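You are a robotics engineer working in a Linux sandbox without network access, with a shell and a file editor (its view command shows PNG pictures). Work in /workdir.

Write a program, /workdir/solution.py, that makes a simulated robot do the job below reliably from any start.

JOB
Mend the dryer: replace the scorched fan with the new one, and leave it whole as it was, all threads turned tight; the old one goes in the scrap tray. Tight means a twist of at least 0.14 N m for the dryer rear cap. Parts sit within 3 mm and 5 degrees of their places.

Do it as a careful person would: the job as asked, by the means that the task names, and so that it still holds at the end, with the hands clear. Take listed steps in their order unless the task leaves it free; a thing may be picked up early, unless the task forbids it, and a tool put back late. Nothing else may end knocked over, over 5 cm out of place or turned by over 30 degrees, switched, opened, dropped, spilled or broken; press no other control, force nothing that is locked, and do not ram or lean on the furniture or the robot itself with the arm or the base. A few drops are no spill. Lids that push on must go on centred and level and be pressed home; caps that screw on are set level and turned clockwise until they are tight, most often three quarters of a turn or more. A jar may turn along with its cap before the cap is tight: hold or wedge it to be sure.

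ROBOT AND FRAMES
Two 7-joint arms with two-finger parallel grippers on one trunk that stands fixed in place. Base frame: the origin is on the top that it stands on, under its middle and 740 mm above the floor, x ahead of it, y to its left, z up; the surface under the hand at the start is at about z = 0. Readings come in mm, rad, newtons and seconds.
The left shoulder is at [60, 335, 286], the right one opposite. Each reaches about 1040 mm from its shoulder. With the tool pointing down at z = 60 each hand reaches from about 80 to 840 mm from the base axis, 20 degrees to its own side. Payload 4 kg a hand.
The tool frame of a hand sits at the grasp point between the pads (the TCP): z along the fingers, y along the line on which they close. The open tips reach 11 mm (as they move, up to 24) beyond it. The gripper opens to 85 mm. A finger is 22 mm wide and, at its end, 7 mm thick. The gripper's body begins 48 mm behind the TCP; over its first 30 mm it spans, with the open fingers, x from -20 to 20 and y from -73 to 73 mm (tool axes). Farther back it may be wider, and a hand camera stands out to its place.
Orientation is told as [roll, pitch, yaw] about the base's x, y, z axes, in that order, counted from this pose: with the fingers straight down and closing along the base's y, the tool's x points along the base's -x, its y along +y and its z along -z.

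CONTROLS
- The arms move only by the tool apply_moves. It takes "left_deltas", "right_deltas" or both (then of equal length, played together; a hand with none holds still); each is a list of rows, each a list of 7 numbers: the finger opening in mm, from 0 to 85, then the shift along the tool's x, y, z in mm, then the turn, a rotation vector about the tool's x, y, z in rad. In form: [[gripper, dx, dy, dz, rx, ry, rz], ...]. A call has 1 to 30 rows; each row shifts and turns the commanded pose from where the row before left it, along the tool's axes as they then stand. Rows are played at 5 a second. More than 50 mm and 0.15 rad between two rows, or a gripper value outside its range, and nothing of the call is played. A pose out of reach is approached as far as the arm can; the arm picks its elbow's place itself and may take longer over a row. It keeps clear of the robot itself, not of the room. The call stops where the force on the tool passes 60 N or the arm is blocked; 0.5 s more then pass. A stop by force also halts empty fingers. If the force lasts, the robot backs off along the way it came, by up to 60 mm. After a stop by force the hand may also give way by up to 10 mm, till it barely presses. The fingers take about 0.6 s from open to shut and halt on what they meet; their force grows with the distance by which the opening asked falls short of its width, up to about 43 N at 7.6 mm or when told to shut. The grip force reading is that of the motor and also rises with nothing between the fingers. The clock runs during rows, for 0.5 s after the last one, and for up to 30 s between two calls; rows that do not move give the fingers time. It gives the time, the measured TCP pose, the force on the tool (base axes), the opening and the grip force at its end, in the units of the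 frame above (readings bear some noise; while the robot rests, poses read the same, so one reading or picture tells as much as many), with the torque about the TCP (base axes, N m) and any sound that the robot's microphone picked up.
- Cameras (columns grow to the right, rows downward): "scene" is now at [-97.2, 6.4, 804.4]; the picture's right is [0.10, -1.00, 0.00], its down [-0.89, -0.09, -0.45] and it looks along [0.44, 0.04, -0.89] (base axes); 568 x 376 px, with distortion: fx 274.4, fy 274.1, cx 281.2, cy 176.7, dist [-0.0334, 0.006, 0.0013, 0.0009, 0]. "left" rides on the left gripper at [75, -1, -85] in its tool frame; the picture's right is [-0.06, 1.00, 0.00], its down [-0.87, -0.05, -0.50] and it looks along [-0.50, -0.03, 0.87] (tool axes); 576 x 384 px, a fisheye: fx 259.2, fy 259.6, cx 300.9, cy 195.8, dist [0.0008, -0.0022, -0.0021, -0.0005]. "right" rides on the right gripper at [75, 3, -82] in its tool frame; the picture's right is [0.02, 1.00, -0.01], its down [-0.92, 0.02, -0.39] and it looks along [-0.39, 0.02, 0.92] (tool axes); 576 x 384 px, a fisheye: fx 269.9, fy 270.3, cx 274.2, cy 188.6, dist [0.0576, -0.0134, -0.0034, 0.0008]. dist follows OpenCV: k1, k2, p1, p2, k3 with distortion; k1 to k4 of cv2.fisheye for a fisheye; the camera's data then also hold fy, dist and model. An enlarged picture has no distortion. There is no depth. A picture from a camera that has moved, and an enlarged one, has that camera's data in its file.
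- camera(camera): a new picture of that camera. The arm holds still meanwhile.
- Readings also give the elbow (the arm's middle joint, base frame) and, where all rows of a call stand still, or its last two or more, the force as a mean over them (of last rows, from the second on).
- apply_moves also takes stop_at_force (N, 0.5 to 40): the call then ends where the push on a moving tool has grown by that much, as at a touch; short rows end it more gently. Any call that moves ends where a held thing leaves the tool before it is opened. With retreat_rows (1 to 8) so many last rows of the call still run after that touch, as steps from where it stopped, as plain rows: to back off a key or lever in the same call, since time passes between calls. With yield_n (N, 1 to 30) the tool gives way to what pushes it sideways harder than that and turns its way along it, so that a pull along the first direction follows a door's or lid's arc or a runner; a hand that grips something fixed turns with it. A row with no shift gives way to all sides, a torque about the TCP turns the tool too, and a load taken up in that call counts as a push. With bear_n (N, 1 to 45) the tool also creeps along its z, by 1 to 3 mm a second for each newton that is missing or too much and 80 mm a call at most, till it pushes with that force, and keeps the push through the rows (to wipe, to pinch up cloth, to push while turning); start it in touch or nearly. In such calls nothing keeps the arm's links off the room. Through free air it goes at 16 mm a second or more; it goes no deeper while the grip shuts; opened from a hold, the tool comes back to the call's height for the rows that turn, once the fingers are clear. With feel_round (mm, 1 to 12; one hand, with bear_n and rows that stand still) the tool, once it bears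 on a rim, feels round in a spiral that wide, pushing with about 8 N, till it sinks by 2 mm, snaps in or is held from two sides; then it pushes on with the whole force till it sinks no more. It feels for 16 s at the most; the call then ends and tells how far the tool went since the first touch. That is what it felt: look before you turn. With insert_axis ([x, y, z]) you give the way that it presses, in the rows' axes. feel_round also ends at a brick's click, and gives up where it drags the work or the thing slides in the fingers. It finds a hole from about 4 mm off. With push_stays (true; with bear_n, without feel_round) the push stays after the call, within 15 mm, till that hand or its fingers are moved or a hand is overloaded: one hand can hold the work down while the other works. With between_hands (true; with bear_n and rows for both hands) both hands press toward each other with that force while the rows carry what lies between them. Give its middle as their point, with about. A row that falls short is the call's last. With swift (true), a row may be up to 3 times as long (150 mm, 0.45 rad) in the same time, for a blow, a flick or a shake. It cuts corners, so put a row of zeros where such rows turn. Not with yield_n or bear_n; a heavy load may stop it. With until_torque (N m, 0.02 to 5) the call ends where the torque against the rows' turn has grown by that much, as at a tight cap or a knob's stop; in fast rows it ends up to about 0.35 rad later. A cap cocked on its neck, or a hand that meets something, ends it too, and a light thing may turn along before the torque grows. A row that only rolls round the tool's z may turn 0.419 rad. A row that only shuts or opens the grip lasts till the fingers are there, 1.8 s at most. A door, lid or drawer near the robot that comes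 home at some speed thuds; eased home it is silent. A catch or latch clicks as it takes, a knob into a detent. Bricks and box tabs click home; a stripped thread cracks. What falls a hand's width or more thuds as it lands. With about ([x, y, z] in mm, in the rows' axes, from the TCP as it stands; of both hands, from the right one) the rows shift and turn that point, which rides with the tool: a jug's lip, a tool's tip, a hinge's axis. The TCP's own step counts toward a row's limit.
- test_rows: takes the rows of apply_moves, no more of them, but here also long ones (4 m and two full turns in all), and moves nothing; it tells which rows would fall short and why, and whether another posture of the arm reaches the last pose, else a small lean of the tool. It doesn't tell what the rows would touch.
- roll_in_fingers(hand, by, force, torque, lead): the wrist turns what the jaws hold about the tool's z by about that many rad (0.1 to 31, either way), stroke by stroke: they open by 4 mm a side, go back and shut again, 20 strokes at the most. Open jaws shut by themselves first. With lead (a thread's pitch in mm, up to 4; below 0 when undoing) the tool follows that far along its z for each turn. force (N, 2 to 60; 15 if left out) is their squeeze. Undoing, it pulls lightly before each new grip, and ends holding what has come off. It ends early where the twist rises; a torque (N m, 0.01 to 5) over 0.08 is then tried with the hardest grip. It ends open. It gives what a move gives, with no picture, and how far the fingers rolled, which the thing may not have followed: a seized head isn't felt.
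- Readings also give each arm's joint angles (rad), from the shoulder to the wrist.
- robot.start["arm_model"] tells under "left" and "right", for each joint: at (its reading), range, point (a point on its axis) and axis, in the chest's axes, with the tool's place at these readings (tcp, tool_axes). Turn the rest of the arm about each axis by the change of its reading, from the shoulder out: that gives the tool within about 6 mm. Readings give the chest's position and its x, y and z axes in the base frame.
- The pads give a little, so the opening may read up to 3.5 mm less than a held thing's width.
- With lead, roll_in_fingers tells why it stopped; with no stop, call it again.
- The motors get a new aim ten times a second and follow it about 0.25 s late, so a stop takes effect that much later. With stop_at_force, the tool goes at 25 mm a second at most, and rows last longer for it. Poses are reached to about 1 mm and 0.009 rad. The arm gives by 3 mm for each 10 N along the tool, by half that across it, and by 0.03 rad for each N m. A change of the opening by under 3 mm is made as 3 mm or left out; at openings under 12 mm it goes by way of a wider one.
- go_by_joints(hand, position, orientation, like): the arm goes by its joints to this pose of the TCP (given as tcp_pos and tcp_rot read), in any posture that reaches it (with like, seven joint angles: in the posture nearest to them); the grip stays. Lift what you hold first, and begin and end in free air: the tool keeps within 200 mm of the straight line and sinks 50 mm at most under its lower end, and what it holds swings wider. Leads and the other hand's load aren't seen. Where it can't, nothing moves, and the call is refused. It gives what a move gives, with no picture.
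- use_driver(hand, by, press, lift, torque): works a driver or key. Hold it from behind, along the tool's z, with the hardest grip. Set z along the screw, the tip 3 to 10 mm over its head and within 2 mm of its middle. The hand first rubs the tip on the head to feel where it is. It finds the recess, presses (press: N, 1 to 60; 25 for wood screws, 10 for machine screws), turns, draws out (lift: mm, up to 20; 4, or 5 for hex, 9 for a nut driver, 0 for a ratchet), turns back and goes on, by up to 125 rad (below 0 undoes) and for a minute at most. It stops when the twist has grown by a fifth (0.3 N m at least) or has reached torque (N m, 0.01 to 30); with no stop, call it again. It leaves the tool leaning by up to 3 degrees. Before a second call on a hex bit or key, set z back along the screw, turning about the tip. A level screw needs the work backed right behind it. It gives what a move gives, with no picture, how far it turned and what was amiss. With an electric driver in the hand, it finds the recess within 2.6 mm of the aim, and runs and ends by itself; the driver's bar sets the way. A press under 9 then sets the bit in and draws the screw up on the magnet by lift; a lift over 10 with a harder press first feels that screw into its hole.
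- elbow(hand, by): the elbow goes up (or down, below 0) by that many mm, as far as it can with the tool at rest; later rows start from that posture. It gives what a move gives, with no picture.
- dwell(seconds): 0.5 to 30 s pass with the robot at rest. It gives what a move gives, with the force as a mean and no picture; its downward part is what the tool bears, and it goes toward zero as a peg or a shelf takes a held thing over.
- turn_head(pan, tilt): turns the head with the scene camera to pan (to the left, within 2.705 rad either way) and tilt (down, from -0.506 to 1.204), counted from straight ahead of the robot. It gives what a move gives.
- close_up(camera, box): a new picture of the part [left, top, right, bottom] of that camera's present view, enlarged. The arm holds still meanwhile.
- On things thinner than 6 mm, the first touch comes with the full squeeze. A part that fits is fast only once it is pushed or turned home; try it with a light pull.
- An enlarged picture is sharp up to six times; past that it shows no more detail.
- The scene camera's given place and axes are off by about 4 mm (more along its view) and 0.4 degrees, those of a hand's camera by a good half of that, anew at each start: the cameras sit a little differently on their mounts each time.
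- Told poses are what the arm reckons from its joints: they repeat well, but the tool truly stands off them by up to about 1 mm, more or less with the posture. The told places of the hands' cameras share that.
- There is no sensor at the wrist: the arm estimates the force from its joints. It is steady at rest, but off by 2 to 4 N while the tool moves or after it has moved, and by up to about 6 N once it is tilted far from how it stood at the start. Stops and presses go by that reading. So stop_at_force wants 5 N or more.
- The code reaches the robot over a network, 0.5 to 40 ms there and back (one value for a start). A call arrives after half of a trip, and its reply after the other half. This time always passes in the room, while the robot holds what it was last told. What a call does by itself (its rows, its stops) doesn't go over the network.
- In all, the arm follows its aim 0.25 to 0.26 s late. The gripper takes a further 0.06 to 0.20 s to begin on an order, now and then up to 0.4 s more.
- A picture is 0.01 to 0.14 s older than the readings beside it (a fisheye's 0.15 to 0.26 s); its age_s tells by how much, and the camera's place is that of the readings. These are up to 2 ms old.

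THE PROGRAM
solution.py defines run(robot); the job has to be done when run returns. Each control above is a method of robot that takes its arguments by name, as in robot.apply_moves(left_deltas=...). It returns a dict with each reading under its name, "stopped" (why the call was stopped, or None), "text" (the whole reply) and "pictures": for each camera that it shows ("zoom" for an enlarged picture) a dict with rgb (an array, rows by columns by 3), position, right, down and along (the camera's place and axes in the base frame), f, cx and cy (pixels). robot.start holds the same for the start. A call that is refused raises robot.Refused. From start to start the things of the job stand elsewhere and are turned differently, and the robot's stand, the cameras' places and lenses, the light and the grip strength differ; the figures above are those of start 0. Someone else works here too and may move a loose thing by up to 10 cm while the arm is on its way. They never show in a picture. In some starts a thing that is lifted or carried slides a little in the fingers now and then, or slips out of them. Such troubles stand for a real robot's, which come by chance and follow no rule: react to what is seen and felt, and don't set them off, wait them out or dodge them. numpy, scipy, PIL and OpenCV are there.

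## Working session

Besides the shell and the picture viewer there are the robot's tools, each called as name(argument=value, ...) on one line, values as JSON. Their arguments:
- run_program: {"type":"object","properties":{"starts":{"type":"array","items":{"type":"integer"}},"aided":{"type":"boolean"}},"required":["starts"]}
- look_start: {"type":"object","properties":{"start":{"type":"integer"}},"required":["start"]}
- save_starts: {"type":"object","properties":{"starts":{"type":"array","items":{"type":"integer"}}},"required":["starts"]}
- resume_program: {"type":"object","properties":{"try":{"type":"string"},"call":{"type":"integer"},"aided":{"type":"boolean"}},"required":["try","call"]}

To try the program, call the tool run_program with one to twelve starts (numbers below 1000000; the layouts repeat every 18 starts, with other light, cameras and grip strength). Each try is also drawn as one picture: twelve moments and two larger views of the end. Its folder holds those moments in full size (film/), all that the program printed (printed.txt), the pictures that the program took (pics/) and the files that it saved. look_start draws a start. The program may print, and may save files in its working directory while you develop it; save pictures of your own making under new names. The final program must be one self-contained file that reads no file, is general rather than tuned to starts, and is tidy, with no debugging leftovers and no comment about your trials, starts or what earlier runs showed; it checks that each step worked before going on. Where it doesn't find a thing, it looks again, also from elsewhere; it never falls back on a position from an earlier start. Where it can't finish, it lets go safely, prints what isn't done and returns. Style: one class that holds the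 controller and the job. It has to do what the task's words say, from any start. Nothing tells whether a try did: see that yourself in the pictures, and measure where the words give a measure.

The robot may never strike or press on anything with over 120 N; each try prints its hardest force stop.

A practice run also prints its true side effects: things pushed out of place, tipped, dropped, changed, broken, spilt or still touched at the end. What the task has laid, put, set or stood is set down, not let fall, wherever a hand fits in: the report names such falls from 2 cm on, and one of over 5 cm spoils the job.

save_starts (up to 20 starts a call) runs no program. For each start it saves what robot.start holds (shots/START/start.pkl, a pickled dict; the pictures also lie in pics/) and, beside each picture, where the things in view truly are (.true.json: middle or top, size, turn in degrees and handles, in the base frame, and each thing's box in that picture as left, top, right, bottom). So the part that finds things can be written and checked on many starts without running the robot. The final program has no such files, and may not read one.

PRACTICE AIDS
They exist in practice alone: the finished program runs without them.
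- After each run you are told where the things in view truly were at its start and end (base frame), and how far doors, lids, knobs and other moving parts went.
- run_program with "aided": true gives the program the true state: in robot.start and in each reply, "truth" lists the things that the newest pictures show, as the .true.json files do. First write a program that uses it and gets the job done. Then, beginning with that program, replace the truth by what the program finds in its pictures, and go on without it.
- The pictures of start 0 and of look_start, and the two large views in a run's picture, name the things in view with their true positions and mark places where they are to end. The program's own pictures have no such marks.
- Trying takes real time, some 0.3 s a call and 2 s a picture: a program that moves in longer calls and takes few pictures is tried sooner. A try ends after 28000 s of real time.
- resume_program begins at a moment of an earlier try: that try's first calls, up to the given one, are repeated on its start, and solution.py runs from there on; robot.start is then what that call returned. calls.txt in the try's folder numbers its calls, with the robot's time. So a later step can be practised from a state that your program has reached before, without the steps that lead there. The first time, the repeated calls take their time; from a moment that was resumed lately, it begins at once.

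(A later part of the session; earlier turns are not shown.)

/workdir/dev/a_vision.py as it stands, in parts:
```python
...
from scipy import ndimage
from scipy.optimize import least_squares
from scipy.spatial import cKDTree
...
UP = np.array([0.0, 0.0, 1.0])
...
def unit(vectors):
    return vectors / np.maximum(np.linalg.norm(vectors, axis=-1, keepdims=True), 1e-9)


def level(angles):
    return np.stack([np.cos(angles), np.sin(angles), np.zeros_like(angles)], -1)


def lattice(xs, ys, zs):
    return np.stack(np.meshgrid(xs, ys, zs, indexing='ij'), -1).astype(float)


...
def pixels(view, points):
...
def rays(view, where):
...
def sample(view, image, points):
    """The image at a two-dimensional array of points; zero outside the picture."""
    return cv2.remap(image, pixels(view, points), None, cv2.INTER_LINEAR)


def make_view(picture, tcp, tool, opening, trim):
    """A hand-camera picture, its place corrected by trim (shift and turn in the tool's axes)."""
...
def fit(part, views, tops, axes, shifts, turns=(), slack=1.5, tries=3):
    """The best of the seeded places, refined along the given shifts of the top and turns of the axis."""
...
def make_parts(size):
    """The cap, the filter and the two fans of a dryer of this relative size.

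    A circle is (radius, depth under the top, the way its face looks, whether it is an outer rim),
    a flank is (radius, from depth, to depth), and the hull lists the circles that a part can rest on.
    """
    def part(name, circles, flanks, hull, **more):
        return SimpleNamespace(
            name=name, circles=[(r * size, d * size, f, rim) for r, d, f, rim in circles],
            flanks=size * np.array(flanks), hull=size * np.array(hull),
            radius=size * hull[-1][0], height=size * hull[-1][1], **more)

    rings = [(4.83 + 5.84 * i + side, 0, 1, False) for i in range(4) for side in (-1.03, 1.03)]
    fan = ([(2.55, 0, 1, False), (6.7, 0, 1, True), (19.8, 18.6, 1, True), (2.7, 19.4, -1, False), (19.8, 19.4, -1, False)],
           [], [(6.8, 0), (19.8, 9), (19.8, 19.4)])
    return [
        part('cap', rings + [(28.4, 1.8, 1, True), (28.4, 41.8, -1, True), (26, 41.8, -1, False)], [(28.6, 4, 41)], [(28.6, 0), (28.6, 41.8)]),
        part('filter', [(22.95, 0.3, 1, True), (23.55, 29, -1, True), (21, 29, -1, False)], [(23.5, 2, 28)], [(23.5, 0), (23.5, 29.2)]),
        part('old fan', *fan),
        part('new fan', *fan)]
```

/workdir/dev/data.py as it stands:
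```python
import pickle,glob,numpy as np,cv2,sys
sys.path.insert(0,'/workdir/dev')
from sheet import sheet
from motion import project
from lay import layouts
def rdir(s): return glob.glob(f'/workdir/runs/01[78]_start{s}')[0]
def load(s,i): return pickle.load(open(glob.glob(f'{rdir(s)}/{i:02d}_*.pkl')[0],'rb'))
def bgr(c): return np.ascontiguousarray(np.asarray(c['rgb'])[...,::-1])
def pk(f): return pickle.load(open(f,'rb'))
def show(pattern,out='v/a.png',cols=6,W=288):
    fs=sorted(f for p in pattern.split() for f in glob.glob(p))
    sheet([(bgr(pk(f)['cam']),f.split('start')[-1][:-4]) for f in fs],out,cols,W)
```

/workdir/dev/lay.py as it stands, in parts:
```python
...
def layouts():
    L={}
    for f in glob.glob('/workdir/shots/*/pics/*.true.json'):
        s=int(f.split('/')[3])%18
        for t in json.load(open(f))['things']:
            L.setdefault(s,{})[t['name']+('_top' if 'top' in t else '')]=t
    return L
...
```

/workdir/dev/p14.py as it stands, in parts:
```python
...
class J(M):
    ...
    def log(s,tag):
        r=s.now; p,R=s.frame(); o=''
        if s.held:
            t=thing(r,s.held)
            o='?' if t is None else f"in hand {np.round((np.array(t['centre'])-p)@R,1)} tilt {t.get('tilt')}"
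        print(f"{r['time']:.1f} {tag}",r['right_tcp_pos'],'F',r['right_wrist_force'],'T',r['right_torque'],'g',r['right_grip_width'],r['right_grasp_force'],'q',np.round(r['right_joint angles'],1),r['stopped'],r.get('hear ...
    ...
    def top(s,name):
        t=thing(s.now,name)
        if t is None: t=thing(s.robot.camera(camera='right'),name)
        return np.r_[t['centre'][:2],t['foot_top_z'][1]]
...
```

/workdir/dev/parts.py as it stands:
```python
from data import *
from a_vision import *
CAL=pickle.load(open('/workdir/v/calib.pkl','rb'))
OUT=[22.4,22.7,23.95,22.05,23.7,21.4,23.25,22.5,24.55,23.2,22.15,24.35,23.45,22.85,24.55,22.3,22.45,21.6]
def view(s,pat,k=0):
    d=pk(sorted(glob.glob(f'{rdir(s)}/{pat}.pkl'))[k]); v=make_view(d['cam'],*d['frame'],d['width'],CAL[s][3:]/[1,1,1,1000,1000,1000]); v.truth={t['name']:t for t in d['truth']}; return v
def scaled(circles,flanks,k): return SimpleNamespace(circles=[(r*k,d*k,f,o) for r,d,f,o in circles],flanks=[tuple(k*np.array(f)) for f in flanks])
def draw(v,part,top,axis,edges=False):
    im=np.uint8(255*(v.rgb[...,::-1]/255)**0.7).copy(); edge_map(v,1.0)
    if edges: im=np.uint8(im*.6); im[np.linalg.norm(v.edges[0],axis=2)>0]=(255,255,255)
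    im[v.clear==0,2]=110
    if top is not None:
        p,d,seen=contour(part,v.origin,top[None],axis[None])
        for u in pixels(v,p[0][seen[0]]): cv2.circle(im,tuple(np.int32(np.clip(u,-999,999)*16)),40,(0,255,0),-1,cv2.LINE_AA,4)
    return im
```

View /workdir/start0/pics/000_scene.png

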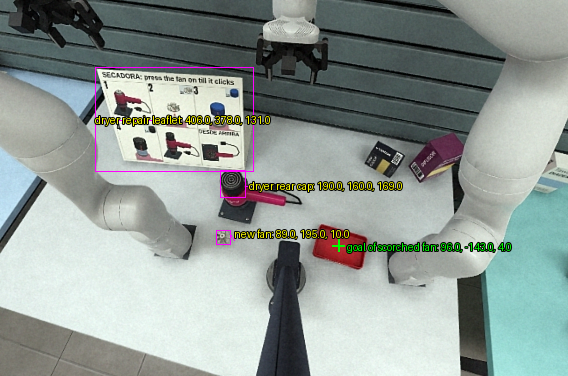

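```bash
cd /workdir && cat dev/sheet.py dev/lay.py dev/ev.py; ls runs | tail -50; ls runs/017_start0; python -c "
import sys; sys.path.insert(0,'dev')
from data import *
show('runs/01[78]_start*/00_*.pkl',cols=4,W=400)
d=load(0,0)
for t in d['truth']: print(t)
"
```

```text
import sys, cv2, numpy as np, os
def sheet(items,out,cols=3,W=576,H=None):
    ims=[]
    for it in items:
        if isinstance(it,str): im=cv2.imread(it); t=os.path.basename(it)
        else: im,t=it
        s=W/im.shape[1]
        if H: s=min(s,H/im.shape[0])
        im=cv2.resize(im,None,fx=s,fy=s,interpolation=cv2.INTER_AREA if s<1 else cv2.INTER_CUBIC)[:,:W].copy()
        cv2.putText(im,t,(4,14),0,0.5,(0,0,0),3); cv2.putText(im,t,(4,14),0,0.5,(0,255,255),1); ims.append(im)
    rows=[]
    for i in range(0,len(ims),cols):
        r=ims[i:i+cols]; h=max(a.shape[0] for a in r)
        row=np.zeros((h,W*cols,3),np.uint8)
        for j,a in enumerate(r): row[:a.shape[0],j*W:j*W+a.shape[1]]=a
        rows.append(row)
    cv2.imwrite(out,np.vstack(rows))
if __name__=='__main__':
    sheet(sys.argv[4:],sys.argv[1],int(sys.argv[2]),int(sys.argv[3]))
import json, glob, numpy as np
def layouts():
    L={}
    for f in glob.glob('/workdir/shots/*/pics/*.true.json'):
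        s=int(f.split('/')[3])%18
        for t in json.load(open(f))['things']:
            L.setdefault(s,{})[t['name']+('_top' if 'top' in t else '')]=t
    return L
if __name__=='__main__':
    L=layouts()
    import cv2
    ims=[]
    for s in range(18):
        l=L[s]; f=np.array(l['new fan']['centre'][:2]); c=np.array(l['dryer rear cap']['centre'][:2]); t=np.array(l['scrap tray_top']['top'][:2]); lf=l['dryer repair leaflet']
        a=np.radians(lf['yaw']); u=np.array([np.cos(a),np.sin(a)]); v=np.array([-u[1],u[0]]); o=np.array(lf['centre'][:2])-v*lf['size'][1]/2+u*lf['size'][0]/2
        cp=l['dryer rear cap']; z0=l['new fan']['foot_top_z'][0]
        print(s,'fan-dryer %.0f az %.0f'%(np.linalg.norm(f-c),np.degrees(np.arctan2(*(f-c)[::-1]))),'fan@leaf',np.round([(f-o)@u,(f-o)@v]),'dryer@leaf',np.round([(c-o)@u,(c-o)@v]),'fan-L %.0f fan-R %.0f dry-L %.0f dry-R %.0f tray-R %.0f tray-0 %.0f'%tuple(np.linalg.norm(x) for x in (f-[60,330],f-[60,-330],c-[60,330],c-[60,-330],t-[60,-330],t)), 'D',cp['size'][0],'top',cp['foot_top_z'][1]-z0)
        im=np.full((360,400,3),255,np.uint8)
        P=lambda p:(int(200-(p[1]-80)/3.2),int(300-p[0]/3.2))
        for n,th in l.items():
            ce=np.array(th.get('centre',th.get('top'))[:2]); a=np.radians(th['yaw']); u=np.array([np.cos(a),np.sin(a)]); v=np.array([-u[1],u[0]])
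            if 'fan' in n or 'cap' in n: cv2.circle(im,P(ce),int(th['size'][0]/6.4),(0,150,0) if 'fan' in n else (200,0,200),-1)
            else: cv2.polylines(im,[np.array([P(ce+u*th['size'][0]*i/2+v*th['size'][1]*j/2) for i,j in((1,1),(1,-1),(-1,-1),(-1,1))])],True,(0,0,255) if 'tray' in n else (90,90,90),1)
        for b in ([60,330],[60,-330],[0,0]): cv2.circle(im,P(b),17,(0,0,0),1)
        cv2.putText(im,str(s),(5,20),0,0.7,(0,0,0),2); im[0]=0; im[:,0]=0; ims.append(im[30:350])
        cv2.putText(ims[-1],str(s),(5,20),0,0.7,(0,0,0),2)
    ims+=[ims[0]*0]*2
    cv2.imwrite('v/a.png',np.vstack([np.hstack(ims[i:i+5]) for i in range(0,20,5)]))
import re,sys,glob,numpy as np
for d in sys.argv[1:]:
    last=None; out=[]
    for l in open(d+'/printed.txt'):
        if l.startswith(('NEW','FILPARK','CAPPARK')): prev=l.strip()
        if 'MOVED' in l: out.append(re.sub(r' +',' ',prev))
        m=re.search(r'in hand \[(.*)\] tilt (\d+)',l)
        if m:
            v=np.array(m[1].split(),float)
            if last is not None and np.abs(v-last).max()>1.7 and np.abs(last).max()<40: out.append(f"{l.split()[0]} {l.split()[1]} {last}->{v} tilt {m[2]}")
            last=v
        elif re.match(r'[\d.]+ ',l): last=None
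        if re.search('thud|crack|held thing|left the',l): out.append(l[:6]+l[l.index(' q '):][30:].strip())
    print(d,out)
012_start6
013_start1
013_start2
013_start3
014_start0
014_start1
014_start2
014_start3
014_start4
014_start5
014_start6
014_start7
014_start8
015_start10
015_start11
015_start12
015_start13
015_start14
015_start15
015_start16
015_start17
015_start9
016_start0
016_start3
017_start0
017_start1
017_start2
017_start3
017_start4
017_start5
017_start6
017_start7
017_start8
018_start10
018_start11
018_start12
018_start13
018_start14
018_start15
018_start16
018_start17
018_start9
019_start3
020_start0
020_start10
020_start11
020_start13
020_start3
020_start5
020_start8
00_survey.pkl
01_survey.pkl
02_survey.pkl
03_survey.pkl
04_survey.pkl
05_survey.pkl
06_cap.pkl
07_cap.pkl
08_cap.pkl
09_cap.pkl
10_cap.pkl
11_touch.pkl
12_capheld0.pkl
13_capheld1.pkl
14_capheld2.pkl
15_cappark.pkl
16_filter.pkl
17_filheld0.pkl
18_filheld1.pkl
19_filheld2.pkl
20_filpark.pkl
21_old.pkl
22_oldheld0.pkl
23_oldheld1.pkl
24_oldheld2.pkl
25_overtray.pkl
26_intray.pkl
27_new.pkl
28_new.pkl
29_new.pkl
30_new.pkl
31_newheld0.pkl
32_newheld1.pkl
33_newheld2.pkl
34_newheld3.pkl
35_newon.pkl
36_filpark2.pkl
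37_filheld3.pkl
38_filheld4.pkl
39_filon.pkl
40_cappark2.pkl
41_capheld3.pkl
42_capheld4.pkl
43_capon.pkl
calls.txt
film
film.png
pics
printed.txt
solution.py
{'name': 'new fan', 'centre': [89.0, 195.0, 10.0], 'size': [40.0, 40.0, 19.0], 'yaw': 41.0, 'tilt': 0, 'foot_top_z': [0.0, 19.0]}
{'name': 'dryer rear cap', 'centre': [190.0, 160.0, 169.0], 'size': [57.0, 57.0, 42.0], 'yaw': -154.0, 'tilt': 0, 'foot_top_z': [148.0, 190.0]}
{'name': 'scrap tray', 'top': [96.0, -143.0, 4.0], 'size': [134.0, 87.0], 'yaw': -101.0}
{'name': 'comb nozzle box', 'centre': [386.0, -278.0, 37.0], 'size': [74.0, 53.0, 95.0], 'yaw': 151.0, 'tilt': 90, 'foot_top_z': [0.0, 74.0]}
{'name': 'scrap tray', 'centre': [96.0, -143.0, 13.0], 'size': [140.0, 92.0, 27.0], 'yaw': -101.0, 'tilt': 0, 'foot_top_z': [0.0, 27.0]}
```

View /workdir/v/a.png

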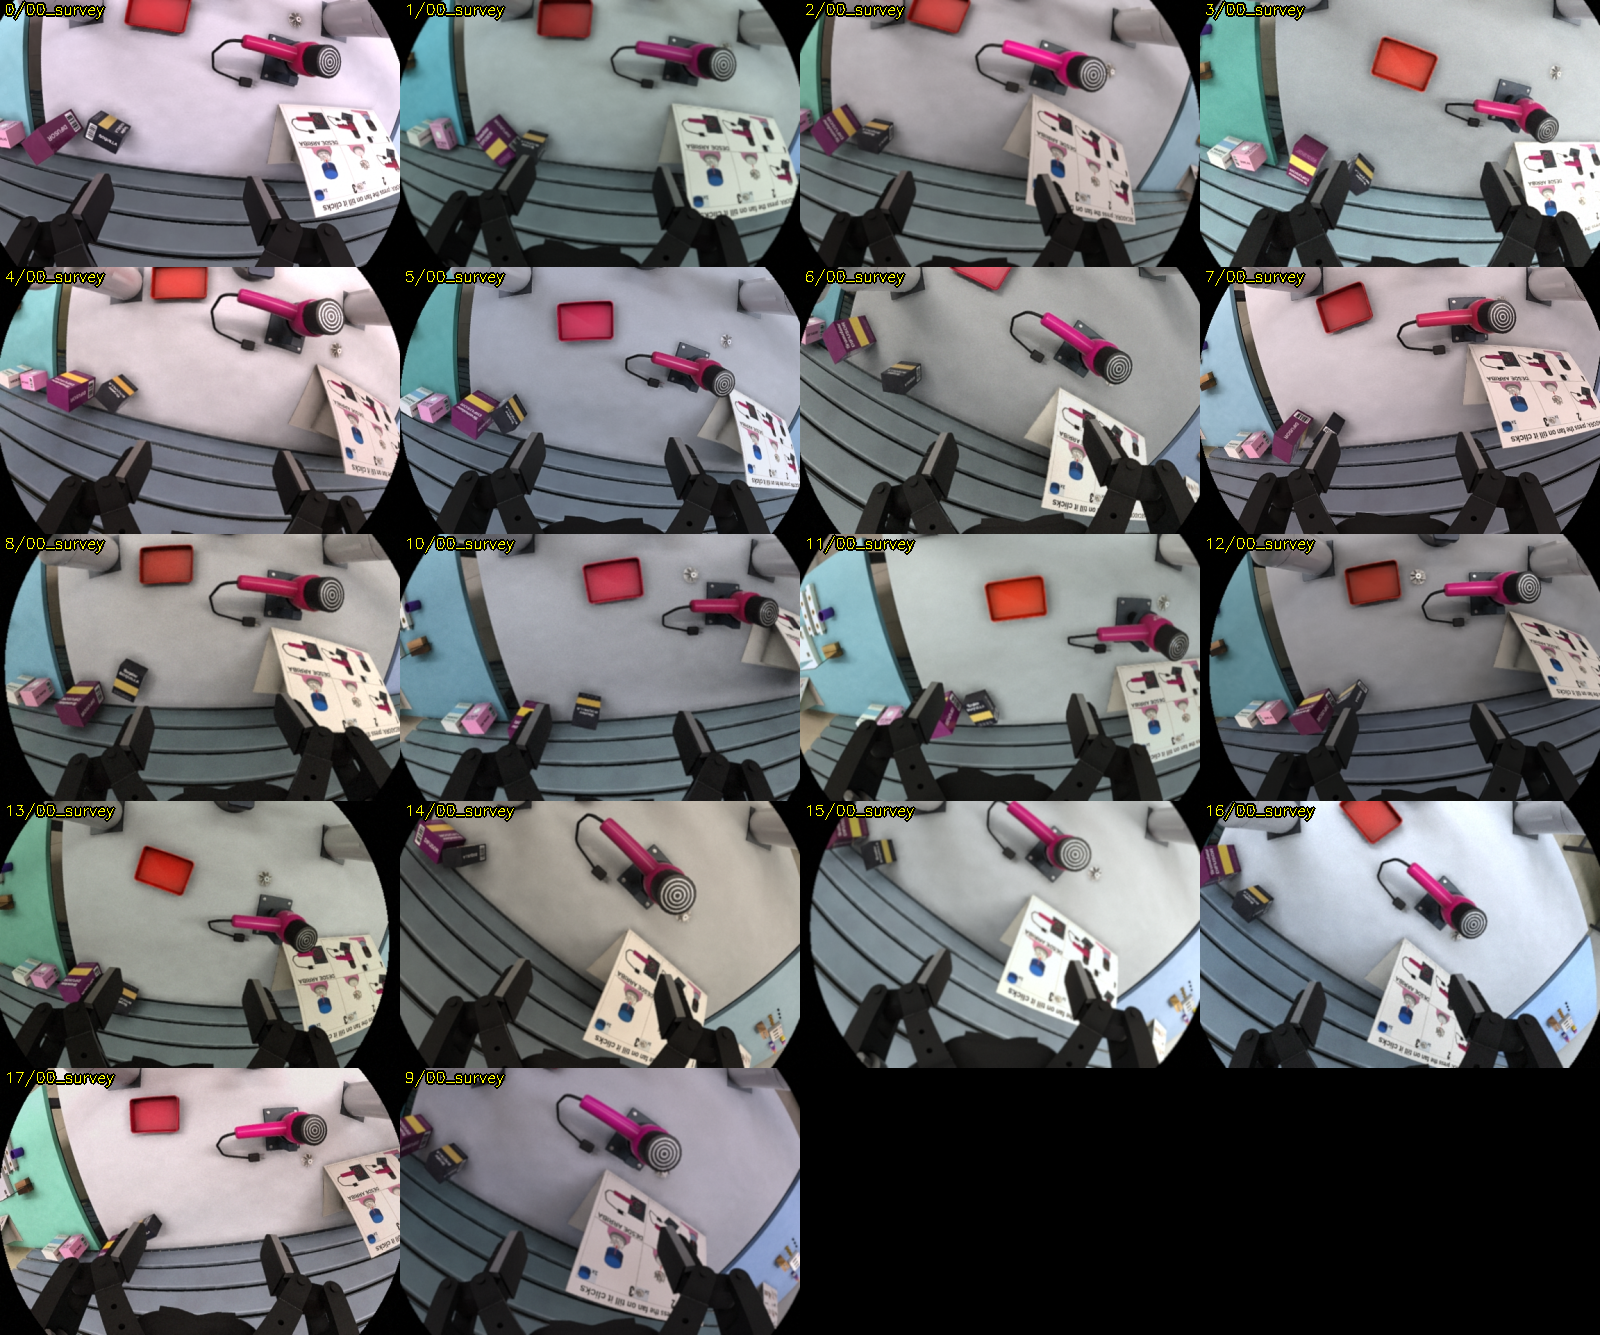

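```bash
cd /workdir && python -c "
import sys; sys.path.insert(0,'dev')
from data import *
show('runs/017_start0/0[3-9]_*.pkl runs/017_start0/[1-4]*.pkl',cols=8,W=210)
"; cat dev/t6.py
```

```text
from parts import *
import time
NAMES=['dryer rear cap','dryer filter','scorched fan','new fan']
bad=[]
for pi,pats in enumerate([['*capheld%d'%i for i in range(5)],['*filheld%d'%i for i in range(5)],['*oldheld%d'%i for i in range(3)],['*newheld%d'%i for i in range(4)]]):
    E=[];t0=time.time()
    for s in range(18):
        part=make_parts(OUT[s]/22.35)[pi]
        for p in pats:
            v=view(s,p); t=v.truth.get(NAMES[pi])
            if t is None or np.linalg.norm(t['centre']-v.tcp)>34: continue
            X,Y,Z=v.tool.T
            tops=v.tcp+lattice(np.arange(-8,8.1,2),[0],np.arange(-26,26,2.) if pi<2 else np.arange(12,25,2.)).reshape(-1,3)@v.tool.T
            b=fit(part,[v],tops,-Z,[X,.3*Y,Z],[.02*Y],tries=2)
            e=(b.top-b.axis*part.height/2-t['centre'])@v.tool; E.append([*e,np.degrees(b.axis@X),b.share])
            if np.abs(e).max()>1.6 or b.share<.5 or abs(E[-1][3])>3: bad.append((draw(v,part,b.top,b.axis,True),f'{s}{p} {np.round(E[-1],1)}'))
    E=np.array(E); print(NAMES[pi],len(E),'mean',E.mean(0).round(2),'sd',E.std(0).round(2),'min',E.min(0).round(2),'max',E.max(0).round(2),round((time.time()-t0)/len(E),2))
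print(len(bad)); sheet(bad[::max(1,len(bad)//12)][:12],'v/a.png',4,430)
```

View /workdir/v/a.png

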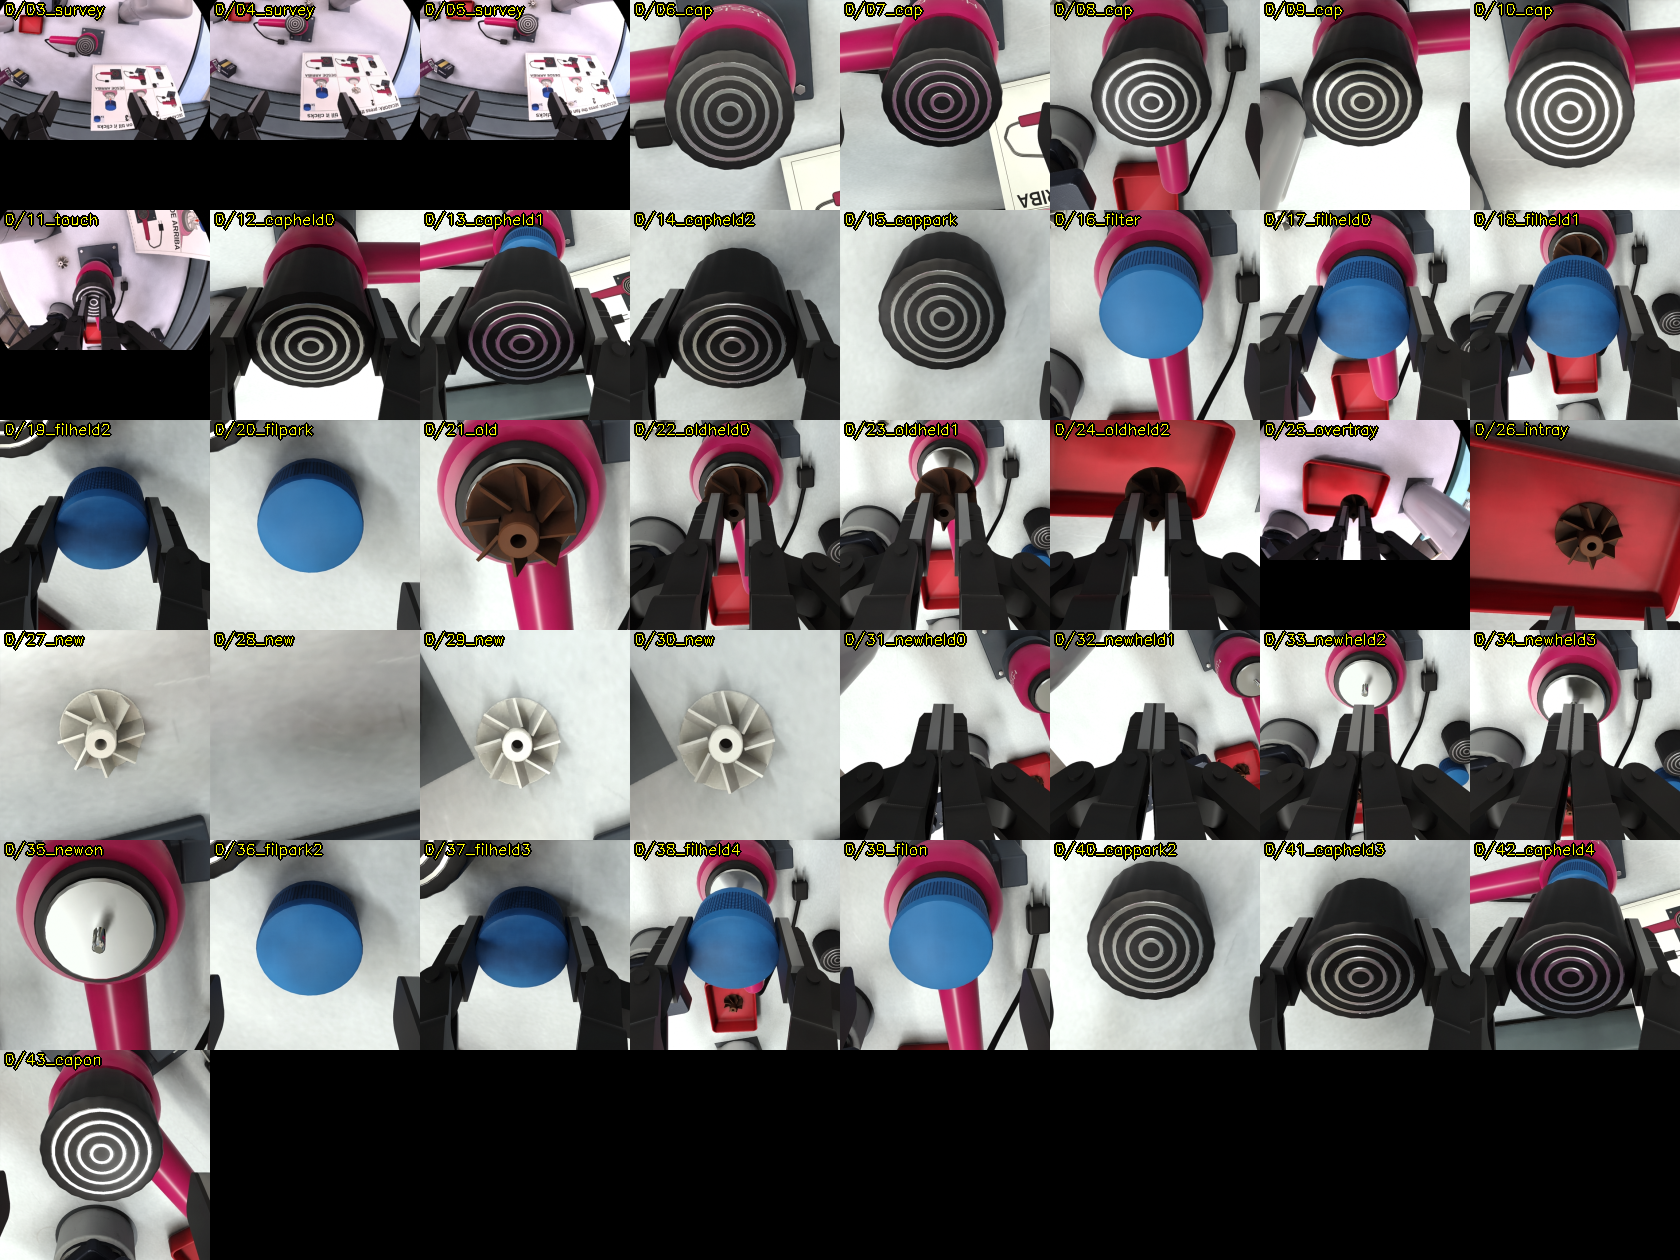

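```bash
cd /workdir && python dev/ev.py runs/017_start* runs/018_start* | cut -c1-330; python - <<'E'
import sys; sys.path.insert(0,'dev')
from parts import *
for s in range(0,18,2):
    k=OUT[s]/22.35
    w=lambda p: pk(sorted(glob.glob(f'{rdir(s)}/{p}.pkl'))[0])['width']
    print(s,round(k,3),np.round([w('*capheld1')-57.2*k,w('*filheld1')-47*k,w('*oldheld1')-13.6*k,w('*newheld1')-13.6*k],1))
E
grep -v '^$' runs/017_start1/printed.txt | sed -e 's/ q \[[^]]*\]//' -e 's/None//g' | sed -n '14,26p;150,185p' | cut -c1-200
```

```text
runs/017_start0 ['NEW [ 89. 195. 19.] [137. 280. 19.]']
runs/017_start1 []
runs/017_start2 ['FILPARK [ 184.17471555 -196.72487826] [ 176. -202. 24.]', '281.1 up [-0.5  0.1 10.2]->[0.2 0.1 4.8] tilt 0']
runs/017_start3 []
runs/017_start4 ['FILPARK [ 160.31778701 -202.94912175] [ 155. -211. 31.]']
runs/017_start5 ['NEW [209. 254. 17.] [259. 245. 17.]']
runs/017_start6 ['FILPARK [ 216.30225166 -191.95229284] [ 213. -196. 24.]', '266.7 rise [ 4.   0.8 36.2]->[ 6.4  0.6 66.4] tilt 0']
runs/017_start7 []
runs/017_start8 ['304.4 roll [-0.6 -0.1 11. ]->[ 1.2  0.3 10.8] tilt 0']
runs/018_start10 ['125.2 over [-0.3 -0.3 10.2]->[1.5 0.1 9.6] tilt 0', '219.9 up [-2.  -0.  29.3]->[-1.000e-01  6.580e+01  1.767e+02] tilt 106', '219.9 1.4  0.7] stopped in row 6 (right hand): the held thing left the tool; the commanded pose is now the measured one thud [] in hand [-1.000e-01  6.580e+01  1.767e+02] tilt 106']
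runs/018_start11 ['FILPARK [417.06663053 -35.83415327] [ 410. -129. 22.]']
runs/018_start12 []
runs/018_start13 []
runs/018_start14 ['127.7 over [ 2.5  0.2 12.2]->[ 0.8 -1.5 14. ] tilt 0', '159.1 down [ 0.7 -0.6 18.5]->[ 0.7 -1.2 28.9] tilt 0', 'CAPPARK [ 410.43690222 -254.60802669] [ 416. -253. 42.]', '312.9 roll [ 2.5 -0.   9.7]->[-0.1 -0.3 10.4] tilt 0']
runs/018_start15 ['111.2 0.8 -0.4] None thud []', '174.1 rise [-1.9  3.6 32.5]->[-0.8  7.8 32.8] tilt 0', '174.1 1.  -0.4] stopped in row 3 (right hand): the held thing left the tool; the commanded pose is now the measured one None [] in hand [-0.8  7.8 32.8] tilt 0', '176.3 up [-0.6  7.9 32.8]->[-0.8  6.6 97.4] tilt 0', '225.5 
runs/018_start16 ['51.9 roll [-0.4 -0.2  9. ]->[-2.1  0.5  9.1] tilt 0', '125.2 0.8 -0.7] None thud []', 'NEW [414. 125. 16.] [414. 192. 16.]', 'FILPARK [ 340.21749084 -263.83132014] [ 358. -267. 25.]', 'CAPPARK [ 406.70366464 -223.77400253] [ 446. -264. 38.]']
runs/018_start17 ['292.4 touch [ 0.2 -0.   8.2]->[-0.1 -0.3  5.2] tilt 0']
runs/018_start9 ['CAPPARK [ 409.95107604 -251.14887051] [ 420. -179. 42.]']
0 1.002 [ -0.1  -0.3  -0.4 -13.6]
2 1.072 [-0.6 -0.4 -0.2 -0.2]
4 1.06 [ 0.1  0.2 -0.  -0.7]
6 1.04 [ 0.1 -0.1 -0.1 -0.1]
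8 1.098 [ -0.    0.1  -0.5 -14.9]
10 0.991 [ 0.1  0.2 -1.2 -0.8]
12 1.049 [ -0.   -0.2  -0.7 -14.3]
14 1.098 [ 0.1 -0.  -0.1 -0.1]
16 1.004 [-0.8 -0.4 -0.5 -0.9]
27.1 settle e[ 0.5 -0.1  0. ] [196.5, 112.9, 215.0] F [0.0, 0.2, 1.3] T [-0.19, 0.08, -0.18] g 85.2 0.0   [] 
30.1 move e[ 0.7  0.2 -0.3] [196.7, 113.2, 214.7] F [0.6, -0.8, 1.2] T [0.09, 0.09, -0.17] g 85.2 0.1   [] 
31.0 settle e[ 0.8  0.2 -0.2] [196.8, 113.2, 214.8] F [0.7, -0.7, 1.3] T [0.07, 0.09, -0.18] g 85.2 0.0   [] 
32.2 move e[0.3 0.  0.1] [196.3, 113.0, 303.1] F [0.9, -1.8, -2.2] T [0.06, 0.05, -0.16] g 85.2 0.1   [] 
33.1 settle e[0.3 0.  0. ] [196.3, 113.0, 303.0] F [0.7, -1.5, -1.1] T [0.08, -0.01, -0.18] g 85.2 0.1   [] 
36.1 move e[0.3 0.  0.1] [196.3, 113.0, 238.1] F [0.9, -0.1, 1.0] T [-0.1, 0.2, 0.13] g 85.2 0.0   [] 
37.4 move e[ 0.5 -0.1 -0.3] [196.5, 112.9, 227.7] F [0.4, 0.0, 2.6] T [-0.24, 0.11, -0.04] g 13.6 0.0   [] 
41.0 TOUCH e[ 0.  -0.1  9.9] [196.0, 112.9, 217.9] F [0.1, 0.3, 2.9] T [-0.19, -0.03, -0.08] g 13.6 0.1 stopped in row 15 (right hand): the force on the tool changed by as much as was asked; the comma
41.9 rise e[ 0.2 -0.1 -0.1] [196.2, 112.9, 232.8] F [0.3, -0.4, -1.1] T [-0.21, 0.11, -0.27] g 13.6 0.0   [] 
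43.5 grip e[ 0.2 -0.1 -0.4] [196.2, 112.9, 232.5] F [0.4, -0.5, -1.0] T [-0.2, 0.14, -0.27] g 73.3 0.1   [] 
47.0 move e[ 0.1  0.1 -0.8] [196.1, 113.1, 180.2] F [1.4, -0.8, 1.3] T [0.08, 0.24, -0.12] g 73.3 0.1   [] 
48.3 grip e[ 0.1  0.4 -0.5] [196.1, 113.4, 180.5] F [1.0, 0.1, 2.3] T [0.14, 0.16, -0.14] g 58.5 21.0   [] 
49.2 settle e[ 0.1  0.4 -0.5] [196.1, 113.4, 180.5] F [0.9, 0.4, 2.3] T [0.14, 0.15, -0.17] g 58.5 21.0   [] in hand [-0.   0.4  8.5] tilt 0
235.2 over e[-1.9 -0.8  0.1] [279.1, -177.8, 268.1] F [0.6, 0.9, 0.7] T [-0.18, 0.25, -0.14] g 60.4 0.1   [] 
237.3 down e[-2.  -0.2  0. ] [279.0, -177.2, 79.0] F [0.7, -1.0, 1.2] T [-0.12, 0.06, -0.08] g 60.4 0.1   [] 
238.2 settle e[-2.1 -0.3  0. ] [278.9, -177.3, 79.0] F [0.6, -1.2, 1.3] T [-0.1, 0.07, -0.09] g 60.4 0.0   [] 
239.0 move e[-2.1 -0.2 -0.1] [278.9, -177.2, 78.9] F [0.4, -1.4, 1.0] T [-0.08, 0.06, -0.1] g 60.4 0.0   [] 
FILPARK [ 281. -177.] [ 280. -177.   29.]
239.9 grip e[-2.1 -0.3 -0.1] [278.9, -177.3, 78.9] F [0.6, -0.4, 0.8] T [-0.19, 0.07, -0.08] g 63.2 0.0   [] 
241.6 move e[-1.9 -0.3  0.1] [278.1, -177.3, 30.1] F [0.8, -0.7, 0.9] T [-0.21, 0.1, -0.15] g 63.2 0.2   [] 
242.9 grip e[-1.6 -0.7  0.5] [278.4, -177.7, 30.5] F [1.3, -0.5, 1.5] T [-0.24, 0.23, -0.17] g 47.9 18.7   [] 
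243.8 settle e[-1.6 -0.7  0.5] [278.4, -177.7, 30.5] F [1.0, -0.6, 1.7] T [-0.22, 0.19, -0.17] g 47.9 18.9   [] in hand [ 2.2 -0.4 16.5] tilt 0
245.0 rise e[-1.9 -0.6  0.3] [278.1, -177.6, 60.3] F [1.4, -1.1, -1.7] T [0.1, 0.17, -0.16] g 47.9 19.2   [] in hand [ 2.4 -0.2 16.3] tilt 0
246.9 up e[-2.3 -0.5  0.3] [277.7, -177.5, 268.3] F [2.0, -1.1, -1.2] T [-0.11, 0.24, -0.22] g 47.9 18.6   [] in hand [ 1.9 -0.5 16.3] tilt 0
249.8 over e[-1.5 -0.5 -0.5] [194.5, 112.5, 267.5] F [-0.4, -0.7, -0.5] T [-0.01, -0.15, -0.06] g 47.9 18.7   [] in hand [ 2.5 -0.3 16.5] tilt 0
250.7 down e[-1.6 -0.8 -0.8] [194.4, 112.2, 225.2] F [1.8, -0.5, 1.3] T [-0.15, 0.04, -0.01] g 47.9 19.1   [] in hand [ 2.8 -0.2 16.2] tilt 0
251.7 settle e[-1.2 -0.5 -0.1] [194.8, 112.5, 225.9] F [1.8, -0.6, 1.5] T [-0.15, 0.05, -0.03] g 47.9 19.1   [] in hand [ 2.4 -0.5 15.9] tilt 0
256.4 touch e[-0.8 -1.  13.7] [195.2, 112.0, 189.7] F [0.5, -1.2, 1.8] T [-0.03, -0.02, -0.02] g 47.9 19.1 stopped in row 21 (right hand): the force on the tool changed by as much as was asked; the co
257.8 rise e[-0.7 -1.1  2.3] [195.3, 111.9, 188.0] F [1.0, -2.7, 8.2] T [-0.34, -0.05, -0.03] g 47.9 19.3   [] in hand [ 1.9 -1.  16. ] tilt 1
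259.5 grip e[-0.6 -1.2  2.2] [195.4, 111.8, 187.9] F [0.1, 0.4, 2.1] T [-0.24, 0.01, -0.01] g 62.4 0.1   [] 
261.0 move e[-1.2 -0.6  1. ] [194.8, 112.4, 234.0] F [1.8, -1.1, -0.6] T [0.04, 0.27, -0.23] g 62.4 0.1   [] 
262.0 settle e[-1.2 -0.6  0.2] [194.8, 112.4, 233.2] F [1.7, -1.0, -0.4] T [0.04, 0.27, -0.24] g 62.4 0.1   [] 
263.1 grip e[-1.2 -0.6  0.2] [194.8, 112.4, 233.2] F [1.8, -1.2, -0.4] T [0.06, 0.28, -0.24] g 73.3 0.2   [] 
264.1 up e[-2.  -1.   0.3] [194.0, 112.0, 268.3] F [1.0, -1.2, -0.2] T [0.06, 0.27, -0.11] g 73.3 0.0   [] 
267.2 over e[-2.2 -1.  -0.1] [298.8, -103.0, 267.9] F [0.5, 2.1, 1.0] T [-0.57, 0.05, -0.1] g 73.3 0.0   [] 
268.9 down e[-1.8 -0.7  0.3] [299.2, -102.7, 89.3] F [0.5, -2.3, 2.1] T [0.06, -0.09, -0.05] g 73.3 0.1   [] 
269.9 settle e[-1.8 -0.7  0.5] [299.2, -102.7, 89.5] F [0.0, -1.5, 2.0] T [-0.07, -0.12, -0.02] g 73.3 0.0   [] 
270.6 move e[-1.7 -0.6  0.5] [299.3, -102.6, 89.5] F [0.2, -1.4, 2.0] T [-0.1, -0.1, -0.03] g 73.3 0.1   [] 
CAPPARK [ 301. -102.] [ 299. -102.   42.]
272.2 move e[-2.5 -0.8  0.6] [296.5, -102.8, 30.6] F [0.8, -1.4, 1.0] T [-0.02, 0.14, -0.04] g 73.3 0.0   [] 
273.3 grip e[-2.4 -0.8  0.7] [296.6, -102.8, 30.7] F [1.1, -1.1, 0.8] T [-0.06, 0.17, -0.08] g 58.0 23.3   [] 
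274.2 settle e[-2.4 -0.8  0.7] [296.6, -102.8, 30.7] F [0.7, -0.9, 0.9] T [-0.09, 0.12, -0.08] g 58.0 23.3   [] in hand [ 1.8  0.5 10.7] tilt 0
275.4 rise e[-1.9 -1.1  1. ] [297.1, -103.1, 61.0] F [0.8, 0.4, -1.1] T [-0.34, 0.01, -0.16] g 58.0 23.9   [] in hand [ 2.1  0.  10. ] tilt 0
277.3 up e[-2.5 -0.8  0.8] [296.5, -102.8, 268.8] F [1.2, -1.1, 0.5] T [-0.01, 0.11, 0.07] g 58.0 23.4   [] in hand [1.9 0.5 9.8] tilt 0
282.5 over e[-2.5 -0.3  0.2] [193.5, 112.7, 268.2] F [0.8, -1.2, 0.5] T [-0.03, 0.14, -0.18] g 58.0 23.1   [] in hand [ 2.5 -0.7 10.2] tilt 0
283.4 down e[-2. -1.  0.] [194.0, 112.0, 233.0] F [1.1, -1.2, 1.9] T [0.04, 0.09, 0.02] g 58.0 22.9   [] in hand [ 2.2  0.2 10. ] tilt 0
284.3 settle e[-2.3 -0.8 -0.2] [193.7, 112.2, 232.8] F [1.3, -1.5, 1.6] T [0.11, 0.13, -0.02] g 58.0 23.5   [] in hand [ 2.8 -0.3  9.8] tilt 0
287.0 touch e[-1.8 -0.8 44.7] [194.2, 112.2, 217.7] F [0.1, -0.6, 3.5] T [-0.15, 0.04, -0.01] g 58.0 23.0 stopped in row 10 (right hand): the force on the tool changed by as much as was asked; the com
292.0 roll 3.00 [193.9, 112.2, 197.5] F [-0.5, 0.1, 1.6] T [-0.19, -0.07, -0.25] g 58.0 22.9   [] in hand [ 2.1 -0.2 10.5] tilt 0
```

```bash
cd /workdir && cat >> dev/a_vision.py <<'E'


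def resting_places(part, middles):
    """Every way in which a part can lie with its middle at one of these points: tops and axes."""
    axes = [UP, -UP] + [np.sin(part.fallen) * way + np.cos(part.fallen) * UP
                        for way in level(np.linspace(0, 2 * np.pi, 20, endpoint=False))]
    tops = middles[:, None] + np.array(axes) * part.height / 2
    return tops.reshape(-1, 3), np.tile(axes, (len(middles), 1))


def foot(part, top, axis):
    """The height of a part's lowest point."""
    rise = axis[..., 2:]
    return top[..., 2] - (part.hull[:, 0] * np.sqrt(np.maximum(0, 1 - rise ** 2)) + part.hull[:, 1] * rise).max(-1)


def disc(radius):
    return cv2.getStructuringElement(cv2.MORPH_ELLIPSE, (2 * int(radius) + 1,) * 2)


def plan_grid(height, cell=CELL):
    """The cells of the work area's map, as points at one height."""
    return lattice(np.arange(-250, 750, cell), np.arange(-550, 600, cell), [height])[:, :, 0]


def relief(view, others):
    """Points on the edges that a view shows, placed by sweeping their depth against the other views."""
    def detail(view):
        image = np.log(cv2.GaussianBlur(view.rgb, (0, 0), 0.8) + 25)
        return image - cv2.GaussianBlur(image, (0, 0), 4)

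    def patch_sum(image):
        return cv2.blur(cv2.transform(image, np.ones((1, 3))), (9, 9))[rows, columns]

    own, images = detail(view), [detail(other) for other in others]
    rows, columns = np.nonzero(cv2.Canny(np.uint8(np.clip(own * 128 + 128, 0, 255)), 25, 45) & view.clear)
    height, width = view.clear.shape
    coarse = rays(view, np.stack(np.meshgrid(np.arange(width // 4), np.arange(height // 4)), -1) * 4 + 1.5)
    depths = 1 / np.linspace(1 / 900, 1 / 150, 140)
    cost = np.zeros((len(depths), len(rows)))
    for i, depth in enumerate(depths):
        for other, image in zip(others, images):
            where = cv2.resize(pixels(other, view.origin + coarse * depth), (width, height))
            seen = cv2.remap(image, where, None, cv2.INTER_LINEAR)
            cost[i] += patch_sum((seen - own) ** 2) / patch_sum(seen ** 2 + own ** 2) / len(others)
    points = view.origin + rays(view, np.stack([columns, rows], -1)) * depths[cost.argmin(0), None]
    points = points[cost.min(0) < 0.12]
    return points[cKDTree(points).query(points, 10)[0][:, -1] < 15]


def bare(view):
    """The pixels that show the bare table: the largest even stretch of the picture."""
    image = np.log(cv2.GaussianBlur(view.rgb, (0, 0), 1.2) + 25)
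    even = (np.hypot(*np.gradient(image, axis=(0, 1))).mean(2) < 0.016) & view.clear
    labels, _ = ndimage.label(cv2.erode(even, disc(3)))
    return cv2.dilate(np.uint8(labels == np.bincount(labels.ravel(), minlength=2)[1:].argmax() + 1), disc(3))


def find_wall(cloud):
    """The upright plane that holds the most points, as its normal towards the robot and its offset."""
    normals = -level(np.radians(np.arange(-75, 76)))
    counts = [np.histogram(cloud @ normal, np.arange(-900, -300, 5))[0] for normal in normals]
    counts = ndimage.uniform_filter1d(np.array(counts), 7, axis=1)
    best, offset = np.unravel_index(counts.argmax(), counts.shape)
    return normals[best], -900 + 5 * offset


def find_rings(view):
    """The ray to the middle of the cap's concentric rings, if the view shows them."""
    grid = plan_grid(190, 1)
    along_x, along_y = np.gradient(np.log(sample(view, view.rgb.mean(2), grid) + 10))
    slope = (along_x + 1j * along_y) * sample(view, view.clear, grid)
    spokes = np.add.outer(np.arange(-22, 23), 1j * np.arange(-22, 23))
    kernel = disc(22) * np.exp(-2j * np.angle(spokes)) / disc(22).sum()
    score = fftconvolve(slope ** 2 / (np.abs(slope) ** 2 + 0.03 ** 2), kernel, 'same').real
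    return unit(grid.reshape(-1, 3)[score.argmax()] - view.origin) if score.max() > 0.45 else None


def meeting_point(sights, height=None):
    """Where the rays of untrimmed views meet, and the trim of the camera that makes them meet best."""
    def misses(guess):
        turn = Rotation.from_rotvec(guess[6:] / 1000).as_matrix()
        gaps = [np.cross(guess[:3] - view.origin - view.tool @ guess[3:6], view.tool @ turn @ view.tool.T @ ray)
                for view, ray in sights]
        return np.r_[np.ravel(gaps) / 0.25, guess[3:6] / 2.5, guess[6:] / 4, 0 if height is None else (guess[2] - height) / 0.2]

    best = least_squares(misses, np.zeros(9)).x
    return best[:3], best[3:] / [1, 1, 1, 1000, 1000, 1000]


def find_tray(views, table):
    """The red rectangle that all of these views agree on: its middle, its half sides and their axes."""
    grid = plan_grid(table + 20)
    red, other = False, False
    for view in views:
        r, g, b = np.moveaxis(sample(view, cv2.blur(view.rgb, (3, 3)), grid), 2, 0)
        seen, is_red = sample(view, view.clear, grid) > 0, (r > 1.7 * g + 5) & (r > 1.2 * b)
        red, other = red | seen & is_red, other | seen & ~is_red
    mask = cv2.morphologyEx(np.uint8(ndimage.binary_fill_holes(red & ~other)), cv2.MORPH_OPEN, disc(12 / CELL))
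    for outline in cv2.findContours(mask, cv2.RETR_EXTERNAL, cv2.CHAIN_APPROX_NONE)[0]:
        outline = np.float32(grid[outline[:, 0, 1], outline[:, 0, 0], :2])
        middle, sides, turn = cv2.minAreaRect(outline)
        if 70 < min(sides) < 120 and 110 < max(sides) < 180 and cv2.contourArea(outline) > 0.8 * np.prod(sides):
            return SimpleNamespace(middle=np.r_[middle, table], half=np.array(sides) / 2, ways=level(np.radians([turn, turn + 90])))
    return None
E
sed -i 's/^from scipy.optimize import least_squares/&\nfrom scipy.signal import fftconvolve/; s/^DOWN = .*/&\nCELL = 2.5/' dev/a_vision.py
python - <<'E'
import re
s=open('/workdir/dev/a_vision.py').read()
s=s.replace("def part(name, circles, flanks, hull, **more):","def part(name, circles, flanks, hull, fallen=np.pi / 2):").replace("height=size * hull[-1][1], **more)","height=size * hull[-1][1], fallen=fallen)").replace("(19.8, 9), (19.8, 19.4)])","(19.8, 9), (19.8, 19.4)], 2.6)")
open('/workdir/dev/a_vision.py','w').write(s)
E
cat > dev/t7.py <<'E'
from parts import *
import time
L=layouts(); Z=np.zeros(6)
def raw(s,i):
    d=load(s,i); return make_view(d['cam'],*d['frame'],d['width'],Z)
cap=make_parts(1)[0]; out={}
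for s in range(18):
    t0=time.time(); c=L[s]['dryer rear cap']; top=np.r_[c['centre'][:2],c['foot_top_z'][1]]
    V=[raw(s,i) for i in range(6)]
    sights=[(v,r) for v in V if (r:=find_rings(v)) is not None]
    p,_=meeting_point(sights); e0=p-top; n=len(sights)
    sights=[];dist=[];sh=[]
    for i in range(6,11):
        v=raw(s,i); ray=unit(p-v.origin); d=np.linalg.norm(p-v.origin)
        seeds=v.origin+((p-v.origin+lattice(np.arange(-6,6.1,1),np.arange(-6,6.1,1),[0]).reshape(-1,1,3))/np.arange(.88,1.18,.02)[:,None]).reshape(-1,3)
        b=fit(cap,[v],seeds,UP,[*(.5*v.axes.T[:2]),ray*d*.01],slack=.5,tries=1)
        sights.append((v,unit(b.top-v.origin))); dist.append(np.linalg.norm(b.top-v.origin)); sh.append(b.share)
    p,trim=meeting_point(sights,load(s,11)['frame'][0][2]-24.4)
    k=[np.linalg.norm(p-v.origin-v.tool@trim[:3])/d for (v,_),d in zip(sights,dist)]
    out[s]=(p,trim,np.median(k))
    nw,off=find_wall(np.load(f'v/cloud{s}.npy'))
    tr=find_tray([view(s,'0%d_*'%i) for i in range(6)],-4); T=L[s]['scrap tray']
    print(s,n,e0.round(1),'vs t3',(np.r_[p,trim*[1,1,1,1e3,1e3,1e3]]-CAL[s]).round(1),'k',(np.array(k)/OUT[s]*22.35).round(3),'sh',round(min(sh),2),'wall',round(np.degrees(np.arctan2(-nw[1],-nw[0]))),off,'tray',tr and ((tr.middle[:2]-T['centre'][:2]).round(),tr.half.round()*2),round(time.time()-t0,1))
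pickle.dump(out,open('v/calib2.pkl','wb'))
E
python dev/t7.py
```

```text
Traceback (most recent call last):
  File "/workdir/dev/t7.py", line 22, in <module>
    tr=find_tray([view(s,'0%d_*'%i) for i in range(6)],-4); T=L[s]['scrap tray']
                                                              ~~~~^^^^^^^^^^^^^^
KeyError: 'scrap tray'
```

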